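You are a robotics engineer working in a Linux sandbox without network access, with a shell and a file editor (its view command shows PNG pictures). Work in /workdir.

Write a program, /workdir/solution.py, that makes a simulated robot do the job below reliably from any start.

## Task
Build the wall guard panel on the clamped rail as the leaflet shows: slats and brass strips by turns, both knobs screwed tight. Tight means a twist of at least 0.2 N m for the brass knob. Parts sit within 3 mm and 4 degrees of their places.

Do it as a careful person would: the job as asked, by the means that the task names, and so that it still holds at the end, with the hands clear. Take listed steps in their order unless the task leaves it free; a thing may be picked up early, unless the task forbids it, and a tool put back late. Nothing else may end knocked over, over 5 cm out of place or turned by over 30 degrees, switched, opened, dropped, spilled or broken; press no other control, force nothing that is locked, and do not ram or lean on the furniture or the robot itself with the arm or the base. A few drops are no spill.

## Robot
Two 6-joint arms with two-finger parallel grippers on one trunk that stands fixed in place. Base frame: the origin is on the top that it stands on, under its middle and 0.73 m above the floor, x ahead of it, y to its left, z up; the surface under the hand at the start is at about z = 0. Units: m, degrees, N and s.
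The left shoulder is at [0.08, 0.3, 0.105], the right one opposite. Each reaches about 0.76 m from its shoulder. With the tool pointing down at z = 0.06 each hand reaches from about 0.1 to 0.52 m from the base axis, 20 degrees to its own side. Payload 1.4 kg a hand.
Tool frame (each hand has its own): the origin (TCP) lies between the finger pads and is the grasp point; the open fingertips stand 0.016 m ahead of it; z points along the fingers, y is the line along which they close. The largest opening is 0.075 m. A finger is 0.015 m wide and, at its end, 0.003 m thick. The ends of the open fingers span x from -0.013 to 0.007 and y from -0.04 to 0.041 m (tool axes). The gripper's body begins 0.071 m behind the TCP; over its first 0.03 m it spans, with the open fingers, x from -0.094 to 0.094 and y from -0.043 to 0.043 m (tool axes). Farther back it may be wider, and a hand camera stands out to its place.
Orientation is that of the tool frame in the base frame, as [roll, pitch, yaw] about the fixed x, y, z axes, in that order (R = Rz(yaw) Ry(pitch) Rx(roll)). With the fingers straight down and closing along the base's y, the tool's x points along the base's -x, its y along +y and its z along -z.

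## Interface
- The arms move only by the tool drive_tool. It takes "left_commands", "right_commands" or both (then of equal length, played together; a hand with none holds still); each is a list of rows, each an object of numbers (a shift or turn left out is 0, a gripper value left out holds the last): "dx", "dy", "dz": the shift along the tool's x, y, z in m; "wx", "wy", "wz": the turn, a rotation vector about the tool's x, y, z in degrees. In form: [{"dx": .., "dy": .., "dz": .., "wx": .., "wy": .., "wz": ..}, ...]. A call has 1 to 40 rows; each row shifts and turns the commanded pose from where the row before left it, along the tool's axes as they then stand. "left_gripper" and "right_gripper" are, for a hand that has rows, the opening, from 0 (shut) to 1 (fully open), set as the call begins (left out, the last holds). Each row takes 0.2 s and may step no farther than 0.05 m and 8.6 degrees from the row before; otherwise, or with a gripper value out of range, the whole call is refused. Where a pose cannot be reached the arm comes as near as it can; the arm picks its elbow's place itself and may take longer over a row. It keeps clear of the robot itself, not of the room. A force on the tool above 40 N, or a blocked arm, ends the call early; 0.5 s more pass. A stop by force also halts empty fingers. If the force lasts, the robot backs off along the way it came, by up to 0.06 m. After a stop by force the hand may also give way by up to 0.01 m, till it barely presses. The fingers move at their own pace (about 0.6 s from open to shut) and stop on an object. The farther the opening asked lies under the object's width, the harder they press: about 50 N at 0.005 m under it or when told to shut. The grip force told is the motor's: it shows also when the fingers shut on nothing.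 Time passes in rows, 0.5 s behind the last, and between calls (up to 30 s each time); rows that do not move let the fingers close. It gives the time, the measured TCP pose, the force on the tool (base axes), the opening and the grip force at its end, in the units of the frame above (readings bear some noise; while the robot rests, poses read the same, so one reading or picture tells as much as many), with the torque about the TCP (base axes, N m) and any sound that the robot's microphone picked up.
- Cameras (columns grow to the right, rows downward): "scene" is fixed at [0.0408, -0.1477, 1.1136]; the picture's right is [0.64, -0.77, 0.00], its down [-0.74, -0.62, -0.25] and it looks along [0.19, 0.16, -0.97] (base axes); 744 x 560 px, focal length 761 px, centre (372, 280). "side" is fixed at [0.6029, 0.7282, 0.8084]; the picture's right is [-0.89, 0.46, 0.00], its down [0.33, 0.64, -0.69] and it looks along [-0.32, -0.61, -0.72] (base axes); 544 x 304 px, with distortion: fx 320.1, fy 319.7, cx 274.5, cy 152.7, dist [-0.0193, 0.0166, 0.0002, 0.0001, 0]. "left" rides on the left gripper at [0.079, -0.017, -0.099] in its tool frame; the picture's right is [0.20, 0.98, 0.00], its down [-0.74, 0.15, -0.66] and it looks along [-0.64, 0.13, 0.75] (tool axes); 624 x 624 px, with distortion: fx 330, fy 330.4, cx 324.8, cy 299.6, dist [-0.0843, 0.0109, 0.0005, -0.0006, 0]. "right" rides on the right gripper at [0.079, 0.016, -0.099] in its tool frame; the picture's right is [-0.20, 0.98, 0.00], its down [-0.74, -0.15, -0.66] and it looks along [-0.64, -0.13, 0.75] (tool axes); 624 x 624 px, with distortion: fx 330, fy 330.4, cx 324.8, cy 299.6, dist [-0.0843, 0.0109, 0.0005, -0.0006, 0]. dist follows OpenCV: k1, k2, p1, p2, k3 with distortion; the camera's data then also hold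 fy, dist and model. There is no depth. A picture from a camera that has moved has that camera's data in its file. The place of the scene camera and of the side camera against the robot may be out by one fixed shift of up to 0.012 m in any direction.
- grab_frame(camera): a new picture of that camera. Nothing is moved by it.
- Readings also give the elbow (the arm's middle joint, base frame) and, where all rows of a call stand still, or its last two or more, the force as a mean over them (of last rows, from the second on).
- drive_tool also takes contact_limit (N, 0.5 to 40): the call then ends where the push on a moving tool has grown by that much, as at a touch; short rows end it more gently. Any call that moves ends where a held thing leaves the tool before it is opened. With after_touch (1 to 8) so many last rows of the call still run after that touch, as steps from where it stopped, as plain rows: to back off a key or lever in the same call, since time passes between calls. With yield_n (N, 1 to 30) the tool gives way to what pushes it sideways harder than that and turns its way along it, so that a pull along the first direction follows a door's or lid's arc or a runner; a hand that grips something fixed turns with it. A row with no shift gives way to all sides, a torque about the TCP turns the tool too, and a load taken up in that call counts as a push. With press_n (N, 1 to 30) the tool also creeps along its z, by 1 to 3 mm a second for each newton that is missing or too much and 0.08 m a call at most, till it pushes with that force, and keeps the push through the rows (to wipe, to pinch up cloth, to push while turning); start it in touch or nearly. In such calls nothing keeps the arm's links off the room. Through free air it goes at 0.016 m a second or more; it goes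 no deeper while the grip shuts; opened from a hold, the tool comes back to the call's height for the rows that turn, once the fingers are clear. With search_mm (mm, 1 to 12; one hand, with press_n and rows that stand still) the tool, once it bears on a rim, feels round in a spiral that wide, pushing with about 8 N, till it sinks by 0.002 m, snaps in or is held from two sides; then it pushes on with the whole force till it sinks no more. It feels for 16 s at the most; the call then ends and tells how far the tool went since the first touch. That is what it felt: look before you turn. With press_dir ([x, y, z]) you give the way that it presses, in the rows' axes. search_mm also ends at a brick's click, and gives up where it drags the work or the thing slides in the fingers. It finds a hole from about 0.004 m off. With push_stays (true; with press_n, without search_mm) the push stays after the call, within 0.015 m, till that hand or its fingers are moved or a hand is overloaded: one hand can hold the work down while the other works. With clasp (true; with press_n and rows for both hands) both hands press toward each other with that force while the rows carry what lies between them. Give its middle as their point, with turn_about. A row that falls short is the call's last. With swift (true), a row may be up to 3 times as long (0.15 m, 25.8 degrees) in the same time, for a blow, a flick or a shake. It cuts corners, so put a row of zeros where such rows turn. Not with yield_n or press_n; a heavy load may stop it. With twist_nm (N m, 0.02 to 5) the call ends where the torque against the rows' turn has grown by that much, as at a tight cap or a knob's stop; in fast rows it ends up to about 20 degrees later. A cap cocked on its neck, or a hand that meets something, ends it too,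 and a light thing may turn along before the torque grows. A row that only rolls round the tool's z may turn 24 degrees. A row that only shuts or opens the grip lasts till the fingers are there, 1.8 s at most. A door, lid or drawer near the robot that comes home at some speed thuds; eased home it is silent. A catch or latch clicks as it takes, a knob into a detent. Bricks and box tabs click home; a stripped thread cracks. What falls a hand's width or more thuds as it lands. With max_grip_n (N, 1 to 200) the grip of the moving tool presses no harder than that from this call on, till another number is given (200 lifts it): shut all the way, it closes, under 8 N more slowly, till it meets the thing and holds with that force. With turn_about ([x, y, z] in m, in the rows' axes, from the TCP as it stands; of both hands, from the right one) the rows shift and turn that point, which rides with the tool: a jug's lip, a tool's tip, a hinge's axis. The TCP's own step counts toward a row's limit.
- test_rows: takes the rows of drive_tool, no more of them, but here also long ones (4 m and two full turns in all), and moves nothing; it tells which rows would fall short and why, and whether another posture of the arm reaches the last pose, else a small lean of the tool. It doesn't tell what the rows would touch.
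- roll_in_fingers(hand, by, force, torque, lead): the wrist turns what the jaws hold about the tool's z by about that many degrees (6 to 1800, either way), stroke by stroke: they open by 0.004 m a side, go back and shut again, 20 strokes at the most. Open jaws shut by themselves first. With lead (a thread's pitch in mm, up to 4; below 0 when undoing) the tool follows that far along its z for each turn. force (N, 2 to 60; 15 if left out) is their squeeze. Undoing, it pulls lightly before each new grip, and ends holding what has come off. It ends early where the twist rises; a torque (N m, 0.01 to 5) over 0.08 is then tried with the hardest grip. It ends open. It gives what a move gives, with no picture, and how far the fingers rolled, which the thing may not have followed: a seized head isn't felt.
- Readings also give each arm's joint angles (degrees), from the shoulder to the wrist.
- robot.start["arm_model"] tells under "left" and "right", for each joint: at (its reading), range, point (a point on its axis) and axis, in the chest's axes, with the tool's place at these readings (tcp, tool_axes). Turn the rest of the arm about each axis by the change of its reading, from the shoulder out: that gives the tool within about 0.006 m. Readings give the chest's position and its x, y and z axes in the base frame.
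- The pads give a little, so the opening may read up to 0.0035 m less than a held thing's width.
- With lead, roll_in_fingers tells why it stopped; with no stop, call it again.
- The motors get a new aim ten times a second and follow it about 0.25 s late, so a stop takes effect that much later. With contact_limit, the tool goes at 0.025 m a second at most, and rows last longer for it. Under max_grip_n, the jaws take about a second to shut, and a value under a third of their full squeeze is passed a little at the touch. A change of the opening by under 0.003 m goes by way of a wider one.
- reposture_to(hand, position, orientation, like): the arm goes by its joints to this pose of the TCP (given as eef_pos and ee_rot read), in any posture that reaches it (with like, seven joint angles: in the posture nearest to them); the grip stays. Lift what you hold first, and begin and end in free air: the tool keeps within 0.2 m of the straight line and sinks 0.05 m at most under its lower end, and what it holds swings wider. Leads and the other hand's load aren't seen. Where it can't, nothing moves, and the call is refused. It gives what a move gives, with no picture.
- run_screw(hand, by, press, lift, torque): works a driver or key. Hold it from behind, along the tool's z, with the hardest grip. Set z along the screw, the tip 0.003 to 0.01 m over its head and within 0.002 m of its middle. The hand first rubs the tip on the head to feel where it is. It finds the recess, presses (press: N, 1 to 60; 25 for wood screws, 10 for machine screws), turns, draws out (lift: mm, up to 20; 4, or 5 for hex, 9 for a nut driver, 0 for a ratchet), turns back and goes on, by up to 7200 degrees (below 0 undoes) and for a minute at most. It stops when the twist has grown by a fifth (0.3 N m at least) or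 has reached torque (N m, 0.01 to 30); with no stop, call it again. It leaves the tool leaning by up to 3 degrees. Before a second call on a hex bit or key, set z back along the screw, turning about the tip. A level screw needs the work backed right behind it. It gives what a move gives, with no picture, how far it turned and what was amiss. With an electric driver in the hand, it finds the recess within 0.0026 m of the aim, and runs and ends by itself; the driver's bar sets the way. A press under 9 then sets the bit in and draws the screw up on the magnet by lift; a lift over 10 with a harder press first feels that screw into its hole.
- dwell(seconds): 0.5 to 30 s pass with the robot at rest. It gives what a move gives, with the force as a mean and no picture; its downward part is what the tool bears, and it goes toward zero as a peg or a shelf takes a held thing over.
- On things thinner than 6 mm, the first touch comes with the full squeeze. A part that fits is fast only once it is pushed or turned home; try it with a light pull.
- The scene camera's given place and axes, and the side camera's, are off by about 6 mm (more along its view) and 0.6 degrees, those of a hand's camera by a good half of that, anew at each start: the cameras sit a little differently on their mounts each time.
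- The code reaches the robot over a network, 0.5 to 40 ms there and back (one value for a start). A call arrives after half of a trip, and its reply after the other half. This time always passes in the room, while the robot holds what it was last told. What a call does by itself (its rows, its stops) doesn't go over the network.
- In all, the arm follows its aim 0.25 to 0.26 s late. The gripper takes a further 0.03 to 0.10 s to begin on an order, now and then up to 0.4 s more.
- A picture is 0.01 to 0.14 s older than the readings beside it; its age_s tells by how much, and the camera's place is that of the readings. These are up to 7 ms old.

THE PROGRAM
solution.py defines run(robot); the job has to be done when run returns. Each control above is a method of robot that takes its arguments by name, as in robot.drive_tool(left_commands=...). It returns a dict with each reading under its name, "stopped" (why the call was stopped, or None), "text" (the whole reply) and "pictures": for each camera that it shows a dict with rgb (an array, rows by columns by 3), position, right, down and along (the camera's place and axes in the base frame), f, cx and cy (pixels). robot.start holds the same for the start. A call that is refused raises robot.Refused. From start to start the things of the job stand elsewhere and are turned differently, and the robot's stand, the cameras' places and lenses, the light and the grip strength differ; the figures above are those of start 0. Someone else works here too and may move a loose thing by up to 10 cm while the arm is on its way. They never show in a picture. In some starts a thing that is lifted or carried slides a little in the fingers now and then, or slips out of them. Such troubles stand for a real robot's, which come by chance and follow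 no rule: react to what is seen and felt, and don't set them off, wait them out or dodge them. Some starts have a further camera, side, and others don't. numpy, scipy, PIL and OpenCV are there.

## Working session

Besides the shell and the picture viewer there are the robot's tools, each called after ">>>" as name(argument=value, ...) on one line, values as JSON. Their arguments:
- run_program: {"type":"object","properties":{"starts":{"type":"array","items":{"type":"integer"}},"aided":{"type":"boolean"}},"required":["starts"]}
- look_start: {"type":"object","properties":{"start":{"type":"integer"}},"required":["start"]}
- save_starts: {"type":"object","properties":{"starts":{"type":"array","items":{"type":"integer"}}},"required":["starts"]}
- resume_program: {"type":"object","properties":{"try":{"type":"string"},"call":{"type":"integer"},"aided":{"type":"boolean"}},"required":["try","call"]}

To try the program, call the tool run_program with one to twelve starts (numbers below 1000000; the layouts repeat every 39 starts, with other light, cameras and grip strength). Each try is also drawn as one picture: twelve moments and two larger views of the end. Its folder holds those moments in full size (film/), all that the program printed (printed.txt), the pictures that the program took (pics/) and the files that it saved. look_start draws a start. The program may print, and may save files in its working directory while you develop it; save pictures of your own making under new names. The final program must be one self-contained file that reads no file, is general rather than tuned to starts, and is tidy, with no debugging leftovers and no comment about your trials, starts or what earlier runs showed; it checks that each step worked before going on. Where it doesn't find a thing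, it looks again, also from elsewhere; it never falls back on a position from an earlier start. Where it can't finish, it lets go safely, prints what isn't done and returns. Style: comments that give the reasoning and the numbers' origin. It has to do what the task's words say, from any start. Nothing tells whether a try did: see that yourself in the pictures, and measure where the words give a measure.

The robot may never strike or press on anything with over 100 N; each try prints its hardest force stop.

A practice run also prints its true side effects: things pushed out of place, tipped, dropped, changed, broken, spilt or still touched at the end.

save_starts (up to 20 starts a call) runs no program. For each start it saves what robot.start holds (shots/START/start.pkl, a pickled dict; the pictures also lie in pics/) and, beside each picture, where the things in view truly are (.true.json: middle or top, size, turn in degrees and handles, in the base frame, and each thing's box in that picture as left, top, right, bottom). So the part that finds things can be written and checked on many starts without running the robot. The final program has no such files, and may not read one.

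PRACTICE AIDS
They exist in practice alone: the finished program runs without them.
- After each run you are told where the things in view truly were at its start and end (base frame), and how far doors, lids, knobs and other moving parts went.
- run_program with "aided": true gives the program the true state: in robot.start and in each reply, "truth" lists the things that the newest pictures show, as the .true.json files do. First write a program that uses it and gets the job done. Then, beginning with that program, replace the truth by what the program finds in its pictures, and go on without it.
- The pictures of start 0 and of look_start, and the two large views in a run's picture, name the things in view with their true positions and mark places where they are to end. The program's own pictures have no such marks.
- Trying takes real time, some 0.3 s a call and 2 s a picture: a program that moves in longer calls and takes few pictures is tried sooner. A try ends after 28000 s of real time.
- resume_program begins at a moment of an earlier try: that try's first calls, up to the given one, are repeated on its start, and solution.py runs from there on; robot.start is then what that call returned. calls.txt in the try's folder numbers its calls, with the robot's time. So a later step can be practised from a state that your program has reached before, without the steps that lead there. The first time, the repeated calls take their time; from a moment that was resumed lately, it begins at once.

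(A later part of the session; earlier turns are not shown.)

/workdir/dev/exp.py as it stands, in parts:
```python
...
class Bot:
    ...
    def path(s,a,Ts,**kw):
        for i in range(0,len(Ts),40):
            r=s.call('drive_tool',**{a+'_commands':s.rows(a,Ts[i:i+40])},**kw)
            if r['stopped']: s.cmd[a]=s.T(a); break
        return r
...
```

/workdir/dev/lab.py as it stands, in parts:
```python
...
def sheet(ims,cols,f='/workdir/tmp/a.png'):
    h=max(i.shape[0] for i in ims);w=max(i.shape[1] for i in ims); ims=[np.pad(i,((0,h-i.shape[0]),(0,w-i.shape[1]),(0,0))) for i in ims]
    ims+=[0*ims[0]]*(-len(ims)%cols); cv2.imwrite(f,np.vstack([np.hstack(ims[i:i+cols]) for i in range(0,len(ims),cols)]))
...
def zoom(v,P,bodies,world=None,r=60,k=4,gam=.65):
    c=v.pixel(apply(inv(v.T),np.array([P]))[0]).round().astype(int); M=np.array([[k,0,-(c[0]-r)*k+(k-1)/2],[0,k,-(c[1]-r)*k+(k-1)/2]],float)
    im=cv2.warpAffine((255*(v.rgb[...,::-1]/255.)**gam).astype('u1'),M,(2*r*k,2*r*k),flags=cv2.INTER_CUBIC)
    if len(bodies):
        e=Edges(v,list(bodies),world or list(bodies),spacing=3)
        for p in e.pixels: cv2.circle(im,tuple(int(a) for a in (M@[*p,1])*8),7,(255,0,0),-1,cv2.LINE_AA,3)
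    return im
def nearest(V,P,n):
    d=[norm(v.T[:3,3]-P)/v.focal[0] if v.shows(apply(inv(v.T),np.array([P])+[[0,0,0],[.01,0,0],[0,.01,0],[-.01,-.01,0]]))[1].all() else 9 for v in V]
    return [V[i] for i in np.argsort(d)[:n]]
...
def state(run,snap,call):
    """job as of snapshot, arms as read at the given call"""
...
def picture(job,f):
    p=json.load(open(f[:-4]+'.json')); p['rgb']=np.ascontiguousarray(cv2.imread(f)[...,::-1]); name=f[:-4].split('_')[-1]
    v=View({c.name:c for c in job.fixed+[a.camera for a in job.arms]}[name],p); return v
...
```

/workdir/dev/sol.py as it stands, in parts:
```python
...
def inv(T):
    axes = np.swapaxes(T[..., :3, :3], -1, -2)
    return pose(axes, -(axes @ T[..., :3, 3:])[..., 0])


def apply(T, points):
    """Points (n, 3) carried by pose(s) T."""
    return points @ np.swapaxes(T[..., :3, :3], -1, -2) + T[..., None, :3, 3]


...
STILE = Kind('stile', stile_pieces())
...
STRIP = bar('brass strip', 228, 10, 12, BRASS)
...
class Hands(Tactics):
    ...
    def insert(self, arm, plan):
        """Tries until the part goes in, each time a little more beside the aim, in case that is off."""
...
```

View /workdir/tmp/a.png

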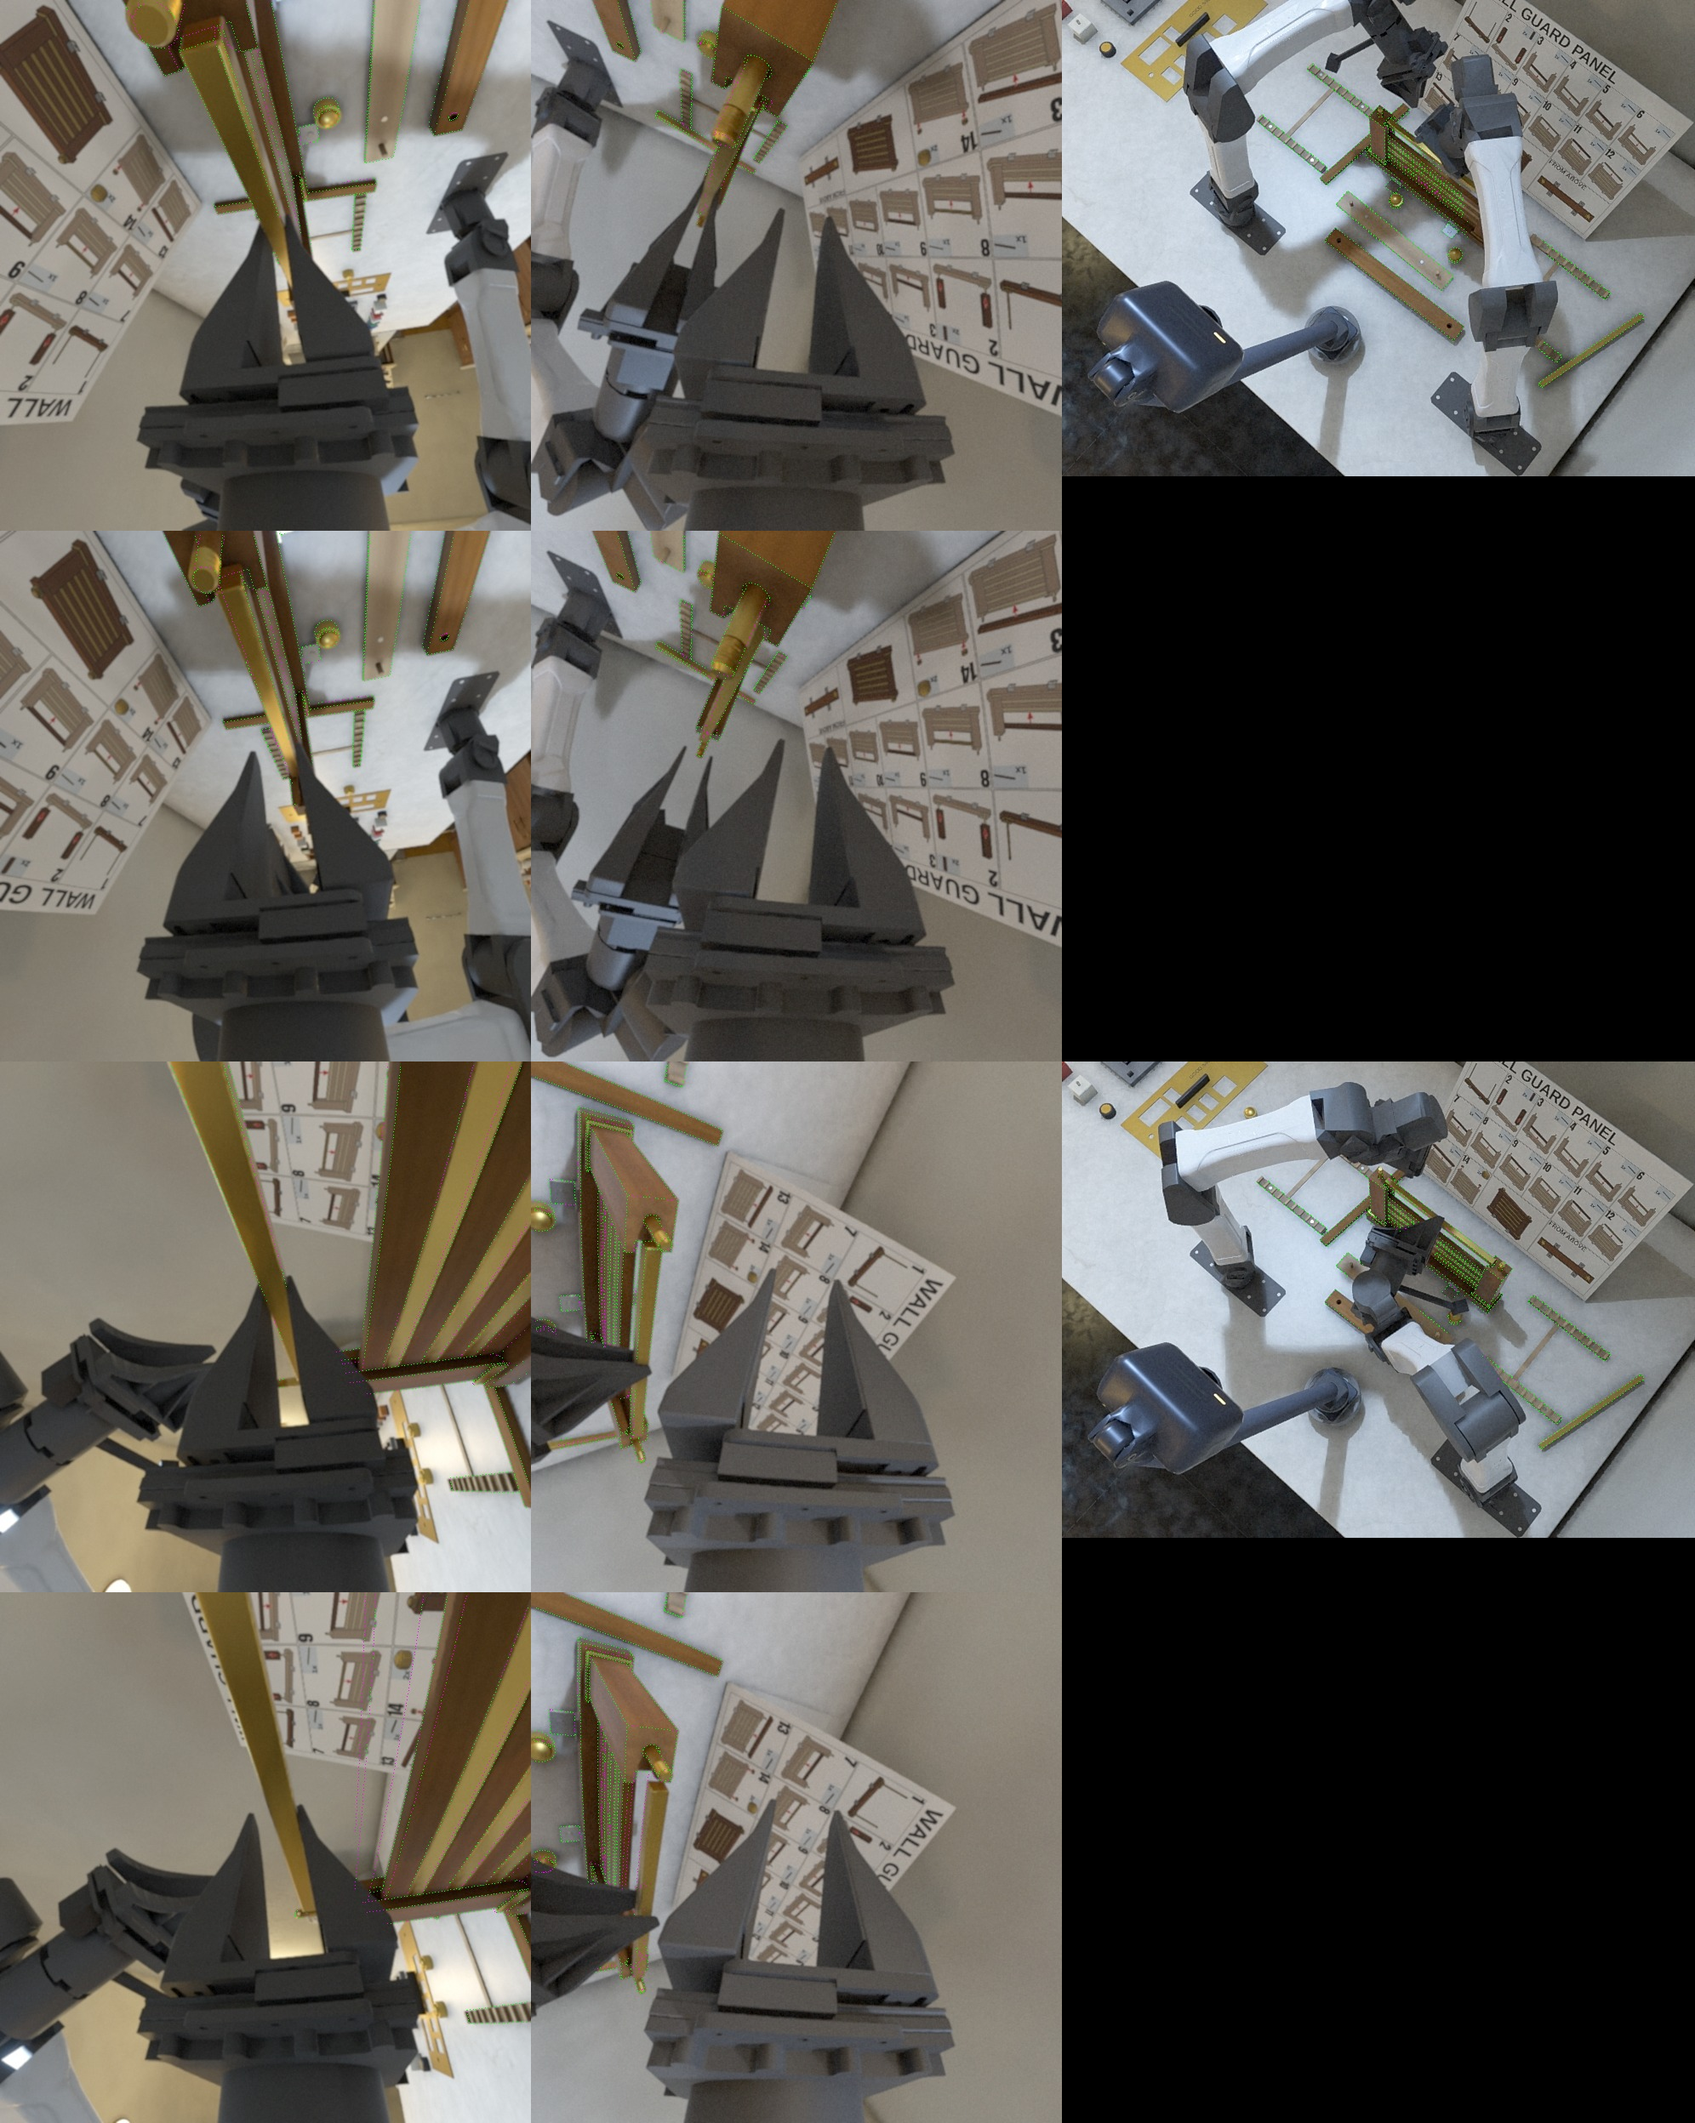

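```bash
cd /workdir; diff src_022/70_job.py src/70_job.py; ls -la --time-style=full-iso src_022 src runs/022_start63/calls.txt | cut -c30-; cat dev/note.py | head -60
```

```text
18c18
<         busy = np.concatenate([bulky(arm.balls(plan.postures(), plan.opening))[:, ::2].reshape(-1, 4),
---
>         busy = np.concatenate([arm.berth(plan.postures(), plan.opening),
238a239,240
>         with suppress(NoWay):
>             self.park(self.other(arm))
315c317
<         busy = bulky(arm.balls(np.r_[stroke[::3], arm.solve(shift(z=0.03) @ tools[::3])], self.OPEN))[:, ::2].reshape(-1, 4)
---
>         busy = arm.berth(np.r_[stroke[::4], arm.solve(shift(z=0.03) @ tools[::4])], self.OPEN)
4 1970-01-01 00:00:00.000000000 +0000 runs/022_start63/calls.txt



96 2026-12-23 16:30:14.155647175 +0000 .
96 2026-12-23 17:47:56.834590952 +0000 ..
32 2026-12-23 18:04:13.971721180 +0000 10_base.py
38 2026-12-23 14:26:03.382744972 +0000 20_shapes.py
63 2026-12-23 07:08:26.852802947 +0000 30_vision.py
30 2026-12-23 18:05:32.765974629 +0000 35_search.py
73 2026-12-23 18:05:32.765487121 +0000 40_arm.py
07 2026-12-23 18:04:13.971037820 +0000 50_space.py
88 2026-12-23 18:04:13.971506255 +0000 55_plan.py
44 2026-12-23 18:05:32.765732727 +0000 60_bench.py
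94 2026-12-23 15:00:52.431194160 +0000 65_choose.py
07 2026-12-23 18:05:32.766193581 +0000 70_job.py



96 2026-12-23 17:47:56.836904879 +0000 .
96 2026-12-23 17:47:56.834590952 +0000 ..
18 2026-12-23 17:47:56.836355501 +0000 10_base.py
38 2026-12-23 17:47:56.836904879 +0000 20_shapes.py
63 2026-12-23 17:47:56.835688201 +0000 30_vision.py
86 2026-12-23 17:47:56.836007362 +0000 35_search.py
12 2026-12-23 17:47:56.836761140 +0000 40_arm.py
01 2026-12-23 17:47:56.836075223 +0000 50_space.py
02 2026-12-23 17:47:56.836303691 +0000 55_plan.py
33 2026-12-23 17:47:56.837073989 +0000 60_bench.py
94 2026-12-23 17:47:56.836603983 +0000 65_choose.py
98 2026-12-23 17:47:56.836580579 +0000 70_job.py
np.set_printoptions(precision=1,suppress=True,linewidth=220); cv2.setNumThreads(1)
JOB=None; _N=[0]
def _f(d): return np.r_[d[:3]/DEG,d[3:]/MM]
def _describe(p):
    T=p.part.T@p.grasp; U=p.route.poses[p.last]@p.grasp; L=2 if p.part.kind is KNOB else p.part.kind.half.argmax(); c=apply(p.grasp,np.array([[-MM,0,.012]]))[0]
    return f"{p.part.kind.name} {((p.part.T[:3,3]-JOB.jig.T[:3,3])/MM).round()} {p.arm.name[0]}{p.cost:.1f}(t{np.arccos(-T[2,2])/DEG:.0f}/{np.arccos(-U[2,2])/DEG:.0f} u{abs(c[L])/MM:.0f} w{p.width/MM:.0f} fall{(p.route.poses[p.last]-p.route.poses[-1])[2,3]/MM:.0f})"
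def note(tag,*a):
    if JOB is None: return
    o=[]; r=JOB.robot
    for x in a:
        if isinstance(x,Plan): o.append(_describe(x))
        elif isinstance(x,Arm): o.append(f"{x.name[0]} w{x.opening/MM:.1f} g{x.reply[x.name+'_grasp_force']:.0f} F{x.force} T{(100*x.torque).round().astype(int)}")
        elif isinstance(x,list) and x and isinstance(x[0],View):
            ims=[]
            for v in x:
                im=(255*(v.rgb[...,::-1]/255.)**0.7).astype('u1').copy(); B=JOB.visible(); e=Edges(v,B,B); pl,w=e.candidates(3); ok=(w*np.exp(-.5*pl**2)).max(1,initial=0)>.1
                for p,k in zip(e.pixels.round().astype(int),ok): im[p[1],p[0]]=(0,255,0) if k else (255,0,255)
                ims.append(cv2.copyMakeBorder(im[:624,:800],0,624-min(624,len(im)),0,0,0)); o.append(f"{v.camera.name[0]}{norm(offset(v.T,v.expected)[3:])/MM:.1f}")
            cv2.imwrite(f'n{r.n:04d}_{tag}.jpg',np.hstack(ims),[cv2.IMWRITE_JPEG_QUALITY,92])
        elif isinstance(x,np.ndarray): o.append(str(_f(x) if x.shape==(6,) else (x/MM).ravel()))
        elif isinstance(x,float): o.append(f'{x:.2f}' if abs(x)>.03 else f'{x/MM:.1f}mm')
        else: o.append(str(x))
    print(f'{r.n:4d} {r.now:4.0f}s {tag:5s}',' '.join(o),flush=True)
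def snapshot(job):
    """dev only: the job's knowledge, so that resume_program can go on from this call"""
    S=dict(jig=job.jig.T,parts=[(p.kind.name,p.T,p.built,p.staged) for p in job.parts],cams={c.name:(c.errors,c.doubt) for c in job.fixed+[a.camera for a in job.arms]},
        arms=[(a.aim,a.droop,a.drag,a.camera.seat) for a in job.arms],start=job.robot.first,n=job.robot.n)
    _pk.dump(S,open(f'snap{job.robot.n}.pkl','wb')); print('SNAP',job.robot.n)
def restore(robot,path):
    global JOB
    S=_pk.load(open(path,'rb')); now=robot.start; robot.start=robot.first=S['start']; robot.n=S['n']
    JOB=job=Dev(robot); K={k.name:k for k in KIT}
    job.jig=Body(JIG,S['jig']); job.furnish()
    for n,T,b,st in S['parts']: p=Body(K[n],T); p.built,p.staged=b,st; job.parts.append(p)
    for c in job.fixed+[a.camera for a in job.arms]: c.errors,c.doubt=S['cams'][c.name]
    for a,(aim,droop,drag,seat) in zip(job.arms,S['arms']): a.aim,a.droop,a.drag,a.camera.seat=aim,droop,drag,seat; a.read(robot.dwell(seconds=.5))
    return job
class _Tee:
    """dev only: everything goes to notes.txt, only lines in capitals or of the program itself to the reply"""
    def __init__(s):
        import sys
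        s.out=sys.stdout; s.f=open('notes.txt','w'); s.buf=''
    def write(s,t):
        s.f.write(t); s.f.flush(); s.buf+=t
        while '\n' in s.buf:
            l,s.buf=s.buf.split('\n',1)
            if not (l[:4].strip().isdigit() or l.startswith('SNAP') or 'SOUND' in l): s.out.write(l[:200]+'\n')
    def flush(s): s.out.flush()
```

```bash
cd /workdir; cat > tmp/z1.py <<'E'
import sys; sys.path.insert(0,'/workdir/dev')
from lab import *
job,log=state('022_start63',711,711)
F=[(i,c,p['file']) for i,(n,kw,r) in enumerate(log) for c,p in r.get('pictures',{}).items() if 657<i<712]
V=[picture(job,f) for i,c,f in F]
s=[p for p in job.parts if p.kind is STRIP and abs(p.T[2,3]-.159)<.005][0]
print((inv(job.jig.T)@s.T).round(4))
for p in job.parts:
    if p.kind is STILE: print((inv(job.jig.T)@p.T).round(4))
ims=[]
for side in (1,-1):
    P=apply(job.jig.T,np.array([[0,side*.112,.165]]))[0]
    for v in nearest(V,P,4): ims.append(zoom(v,P,[],r=45,k=4))
sheet(ims,4)
E
python tmp/z1.py
```

```text
Traceback (most recent call last):
  File "/workdir/tmp/z1.py", line 4, in <module>
    F=[(i,c,p['file']) for i,(n,kw,r) in enumerate(log) for c,p in r.get('pictures',{}).items() if 657<i<712]
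            ~^^^^^^^^
KeyError: 'file'
```

View /workdir/tmp/a.png

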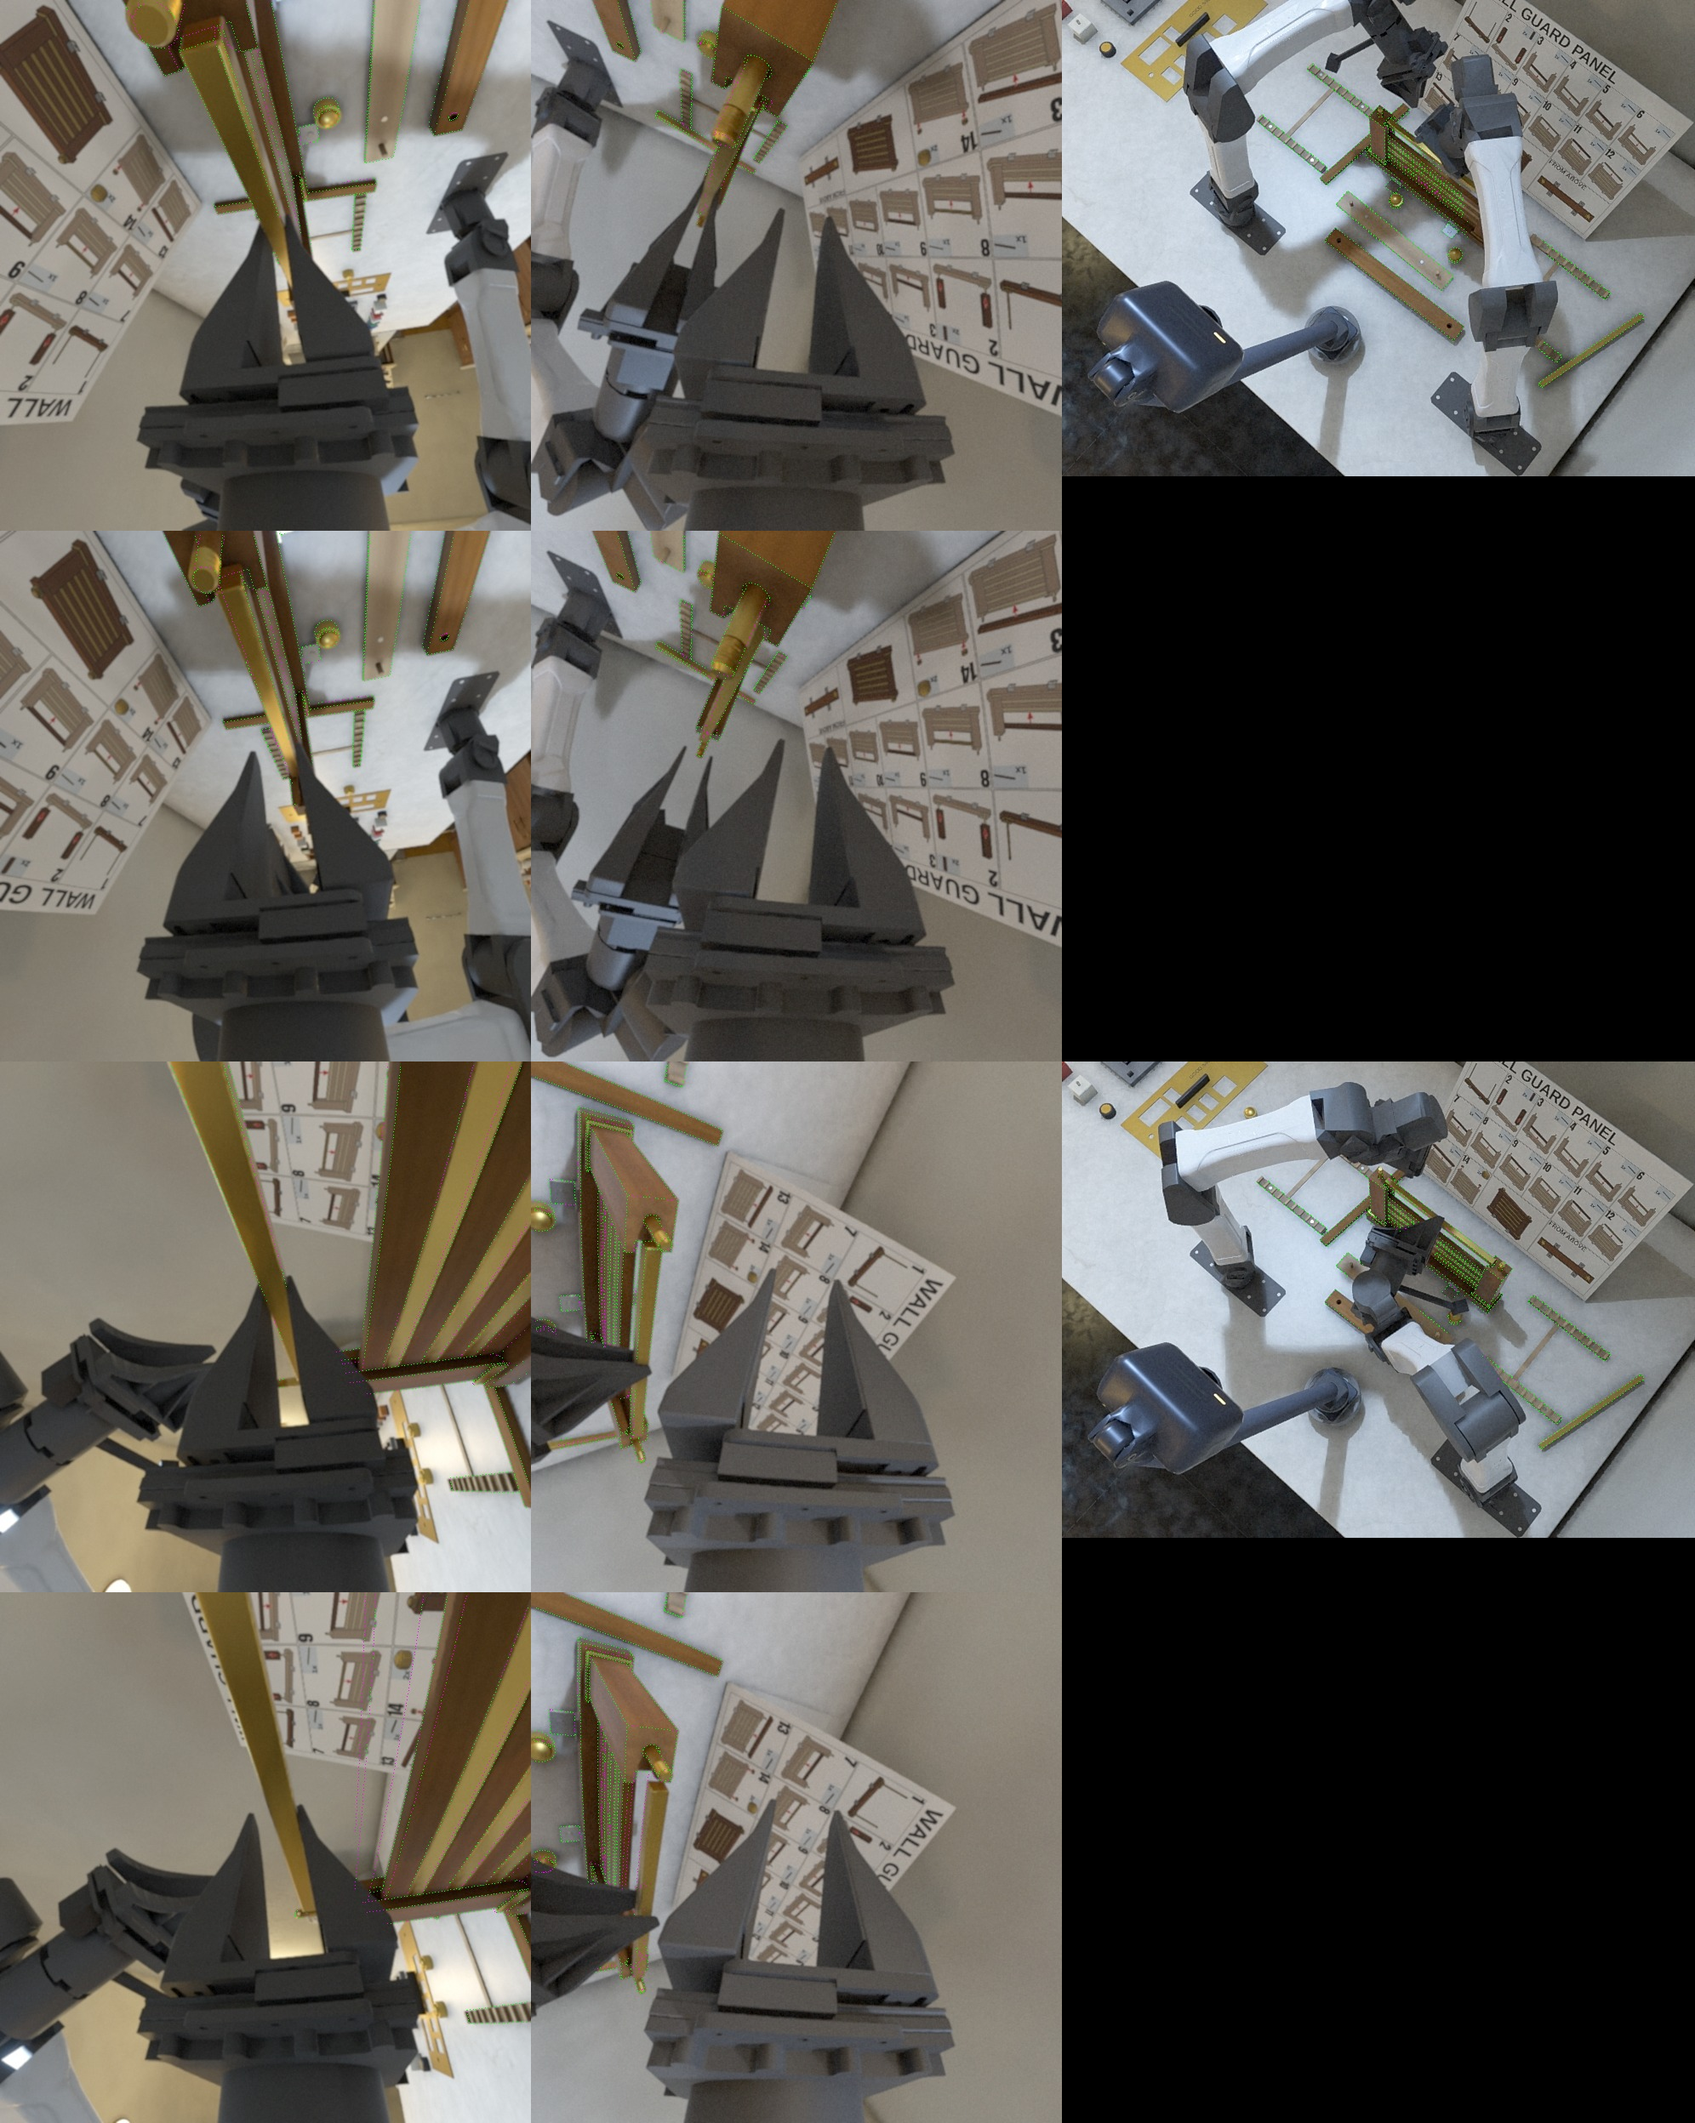

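```bash
cd /workdir; sed -i "s/^job,log=state('022_start63',711,711)/job,log=state('022_start63',711,711); log=load('022_start63')/" tmp/z1.py; rm tmp/a.png; python tmp/z1.py
```

```text
[[-0.04  1.   -0.02  0.  ]
 [-0.98 -0.03  0.2  -0.01]
 [ 0.2   0.03  0.98  0.16]
 [ 0.    0.    0.    1.  ]]
[[-0.   -1.   -0.    0.  ]
 [ 1.   -0.    0.   -0.13]
 [-0.   -0.    1.    0.1 ]
 [ 0.    0.    0.    1.  ]]
[[ 0.02  1.    0.   -0.  ]
 [-1.    0.02 -0.    0.12]
 [-0.   -0.    1.    0.1 ]
 [ 0.    0.    0.    1.  ]]
```

```bash
cd /workdir; for s in 46 48 56 63; do echo == $s; grep -a " seat " runs/022_start$s/notes.txt | sed 's/F\[.*\] T\[[^]]*\]//' | cut -c1-130; done
```

```text
== 46
  78  195s seat  r w45.6 g0  0.87/111 e0.00/0 [-0.7  0.1 -0.5 -0.7  0.4 -1.4] r2.8 l0.1
 122  276s seat  l w45.9 g0  0.92/363 e1.00/26 [-0.   0.2  0.1  0.4 -0.5  0.8] l1.3 r1.4
 166  354s seat  r w45.9 g0  0.94/343 e0.90/46 [-0.1  0.3  0.7 -0.1  0.8  0.5] r2.9 l0.5
 214  442s seat  l w20.1 g0  0.93/273 e0.25/4 [ 0.2  0.3  0.3 -1.1  0.   0.8] l1.0 r2.3
 328  684s seat  r w19.8 g0  0.40/118 e0.00/0 [-0.3  0.1  1.  -0.   0.7  0.5] r1.7 l1.0
 376  772s seat  l w20.1 g0  0.45/43 e1.00/2 [0. 0. 0. 0. 0. 0.] l1.6 r2.0
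 376  772s seat  l w20.1 g0  0.67/27 e1.00/4 [-0.6 -1.1  0.  -0.3  0.6  3.3] l1.7 r2.0
 398  838s seat  l w42.3 g0  0.98/522 e1.00/110 [ 0.3  0.4  0.2 -0.2  0.8  1.8] l0.8 r2.6
 420  898s seat  r w20.1 g0  0.92/321 e1.00/6 [-0.3 -0.5  0.4 -0.9  0.2 -0.1] r2.2 l1.6
 442  969s seat  l w36.0 g0  0.81/124 e0.00/0 [ 4.  -0.   0.9 -0.6  1.1  0.7] l0.4 r1.6
== 48
  88  202s seat  l w45.9 g0  0.85/374 e0.89/70 [ 0.1  0.5  1.9 -0.6 -0.   0.3] l1.7 r0.3
 114  263s seat  l w45.4 g0  0.95/239 e1.00/16 [ 0.3  0.1  0.1  0.9 -0.7 -0.9] l0.6 r0.9
 155  340s seat  r w45.9 g0  0.95/311 e0.98/75 [-0.2 -0.3  1.   1.1  0.6  0. ] r1.4 l0.8
 196  414s seat  l w20.0 g0  0.87/293 e0.50/2 [-0.1  0.8  0.1 -1.3 -0.   0.4] l1.4 r0.5
 238  486s seat  r w19.7 g0  0.76/177 e0.86/6 [ 0.1 -0.2  0.  -0.2 -0.1  0.4] r0.6 l0.7
 280  563s seat  l w20.0 g0  0.85/104 e0.22/3 [ 0.6 -0.3  0.   0.4 -0.1 -0.1] l1.8 r0.7
 336  642s seat  r w20.0 g0  0.86/98 e1.00/5 [ 0.  -0.1 -0.1  0.2  0.   1.3] r1.8 l0.7
 374  702s seat  l w20.0 g0  0.87/138 e0.85/6 [ 0.3 -0.5  0.1  0.1  0.3 -0.2] l2.4 r1.6
 413  763s seat  r w20.0 g0  0.94/274 e0.52/1 [ 0.4  0.  -0.1  0.4 -0.  -1.4] r2.0 l1.1
 453  828s seat  l w20.0 g0  0.94/272 e1.00/3 [ 0.1 -1.4  0.1  0.1  0.2  0.4] l0.4 r0.5
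 488  884s seat  r w20.0 g0  0.94/184 e1.00/2 [-0.4  0.4 -0.1  0.9 -0.4 -1.6] r1.5 l1.3
 527  944s seat  l w20.0 g0  0.86/173 e0.00/0 [ 0.5 -0.1  0.1  0.2  0.   1. ] l0.8 r1.0
 717 1234s seat  l w20.0 g0  0.96/303 e1.00/2 [ 0.9 -0.5  0.2  0.3 -0.1 -0.3] l1.3 r0.8
 772 1317s seat  l w42.4 g0  0.89/526 e0.93/110 [ 0.4  0.1  0.5 -0.2  0.6  0.5] l1.0 r0.2
== 56
  73  184s seat  r w22.0 g0  0.94/193 e0.95/20 [ 0.1 -0.2  0.3 -2.3 -2.5 -0.2] r1.8 l0.5
 122  268s seat  l w45.8 g0  0.94/335 e1.00/24 [-0.  -0.2 -0.3  0.1 -0.6  0.8] l1.4 r0.7
 145  319s seat  r w37.8 g0  0.98/643 e1.00/111 [ 0.1  0.3 -0.1 -0.2 -2.   0.2] r1.6 l0.8
 190  396s seat  r w45.8 g0  0.95/334 e1.00/46 [0.1 0.1 0.6 0.1 0.5 0.5] r1.0 l0.6
 233  477s seat  l w20.0 g0  0.86/66 e1.00/4 [-0.2  0.7 -0.   0.1 -0.7  0.7] l1.4 r1.1
 336  691s seat  l w21.8 g0  0.95/206 e1.00/2 [-0.  -0.1 -0.2 -0.   0.4  0.5] l2.3 r0.7
 360  771s seat  l w20.0 g0  0.96/342 e0.77/19 [ 0.4  0.1 -0.5 -1.1 -0.1  0.1] l1.1 r0.7
 439  950s seat  l w20.0 g0  0.98/475 e1.00/20 [ 0.7  0.  -0.2 -1.2 -0.4 -0.1] l1.4 r1.4
 590 1223s seat  l w20.0 g0  0.90/233 e0.30/4 [-0.2 -0.2 -0.5  0.8  0.4  0.1] l1.7 r0.5
 664 1386s seat  r w20.0 g0  0.93/387 e0.87/15 [-0.5  0.6 -0.4 -0.7 -1.9  0. ] r0.7 l0.9
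 703 1451s seat  r w20.0 g0  0.86/174 e1.00/4 [-0.2 -0.  -0.1  0.   0.5  1.8] r1.6 l2.1
 737 1505s seat  l w20.0 g0  0.86/162 e0.86/5 [-0.2 -0.5 -0.  -0.1 -0.2  0. ] l3.0 r1.5
 782 1574s seat  r w19.8 g0  0.94/200 e0.00/0 [-0.   0.3  0.   0.2  0.2  0.6] r1.2 l1.9
 826 1640s seat  l w19.8 g0  0.92/215 e0.00/0 [ 0.3 -0.5  0.1  0.   0.2  0.3] l2.0 r0.8
 870 1710s seat  r w19.8 g0  0.95/255 e1.00/2 [ 0.1  0.6  0.3 -0.1 -0.   0.5] r0.7 l1.3
== 63
 111  273s seat  l w45.9 g0  0.95/322 e1.00/32 [-0.  -0.   0.   0.3 -0.5  0.5] l2.2 r1.0
 188  408s seat  r w45.9 g0  0.86/216 e0.96/13 [ 0.1  0.2  1.  -0.  -0.4  0.5] r1.7 l0.6
 232  489s seat  l w20.0 g0  0.88/164 e0.67/3 [-0.1  0.1  0.4 -0.8  0.1 -0. ] l1.2 r0.5
 277  574s seat  r w20.0 g0  0.88/143 e0.99/5 [ 0.  -0.1 -0.2  0.3  1.  -0.3] r0.6 l0.5
 318  644s seat  l w20.0 g0  0.88/144 e0.67/3 [ 0.1  0.2  0.1  0.6 -0.1  0.3] l0.4 r0.6
 421  859s seat  r w19.9 g0  0.89/102 e1.00/5 [-0.1 -0.   0.1  0.3 -0.2  0.9] r0.8 l0.4
 467  935s seat  l w20.0 g0  0.90/164 e0.40/5 [ 0.2 -0.4 -0.1  0.1  0.1 -0.2] l1.2 r0.5
 565 1128s seat  r w19.9 g0  0.91/197 e1.00/5 [-0.   0.1  0.1  1.   0.2  0.2] r0.5 l0.6
 600 1184s seat  l w20.0 g0  0.85/281 e0.69/4 [-0.3 -0.7 -0.3  0.8  0.3 -1.8] l0.6 r1.1
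 649 1270s seat  r w20.0 g0  0.48/175 e0.68/9 [0. 0. 0. 0. 0. 0.] r1.2 l1.8
 649 1270s seat  r w20.0 g0  0.66/160 e0.56/9 [ 0.7 -0.9 -0.8  2.8 -0.5 20.8] r1.2 l1.8
 748 1478s seat  r w22.1 g0  0.72/404 e0.00/0 [0. 0. 0. 0. 0. 0.] r1.3 l0.8
 748 1478s seat  r w22.1 g0  0.37/329 e0.00/1 [ 0.6 -0.1 -0.8  0.2 -1.6 10.1] r1.2 l1.0
 844 1663s seat  r w15.1 g0  0.86/430 e0.75/4 [-0.1  0.5 -0.1 -0.4 -0.6 -0. ] r3.1 l1.4
 888 1737s seat  l w25.0 g0  0.96/301 e0.85/3 [ 0.1 -0.  -0.   0.2  0.1 -0.4] l2.1 r0.8
 949 1826s seat  r w19.8 g0  0.96/264 e0.00/0 [-0.1  0.2 -0.  -0.4  0.   0.3] r0.5 l1.3
 994 1886s seat  l w42.4 g0  0.92/389 e0.98/77 [ 0.1  0.1  0.2 -0.6 -1.8  0.1] l0.6 r0.4
```

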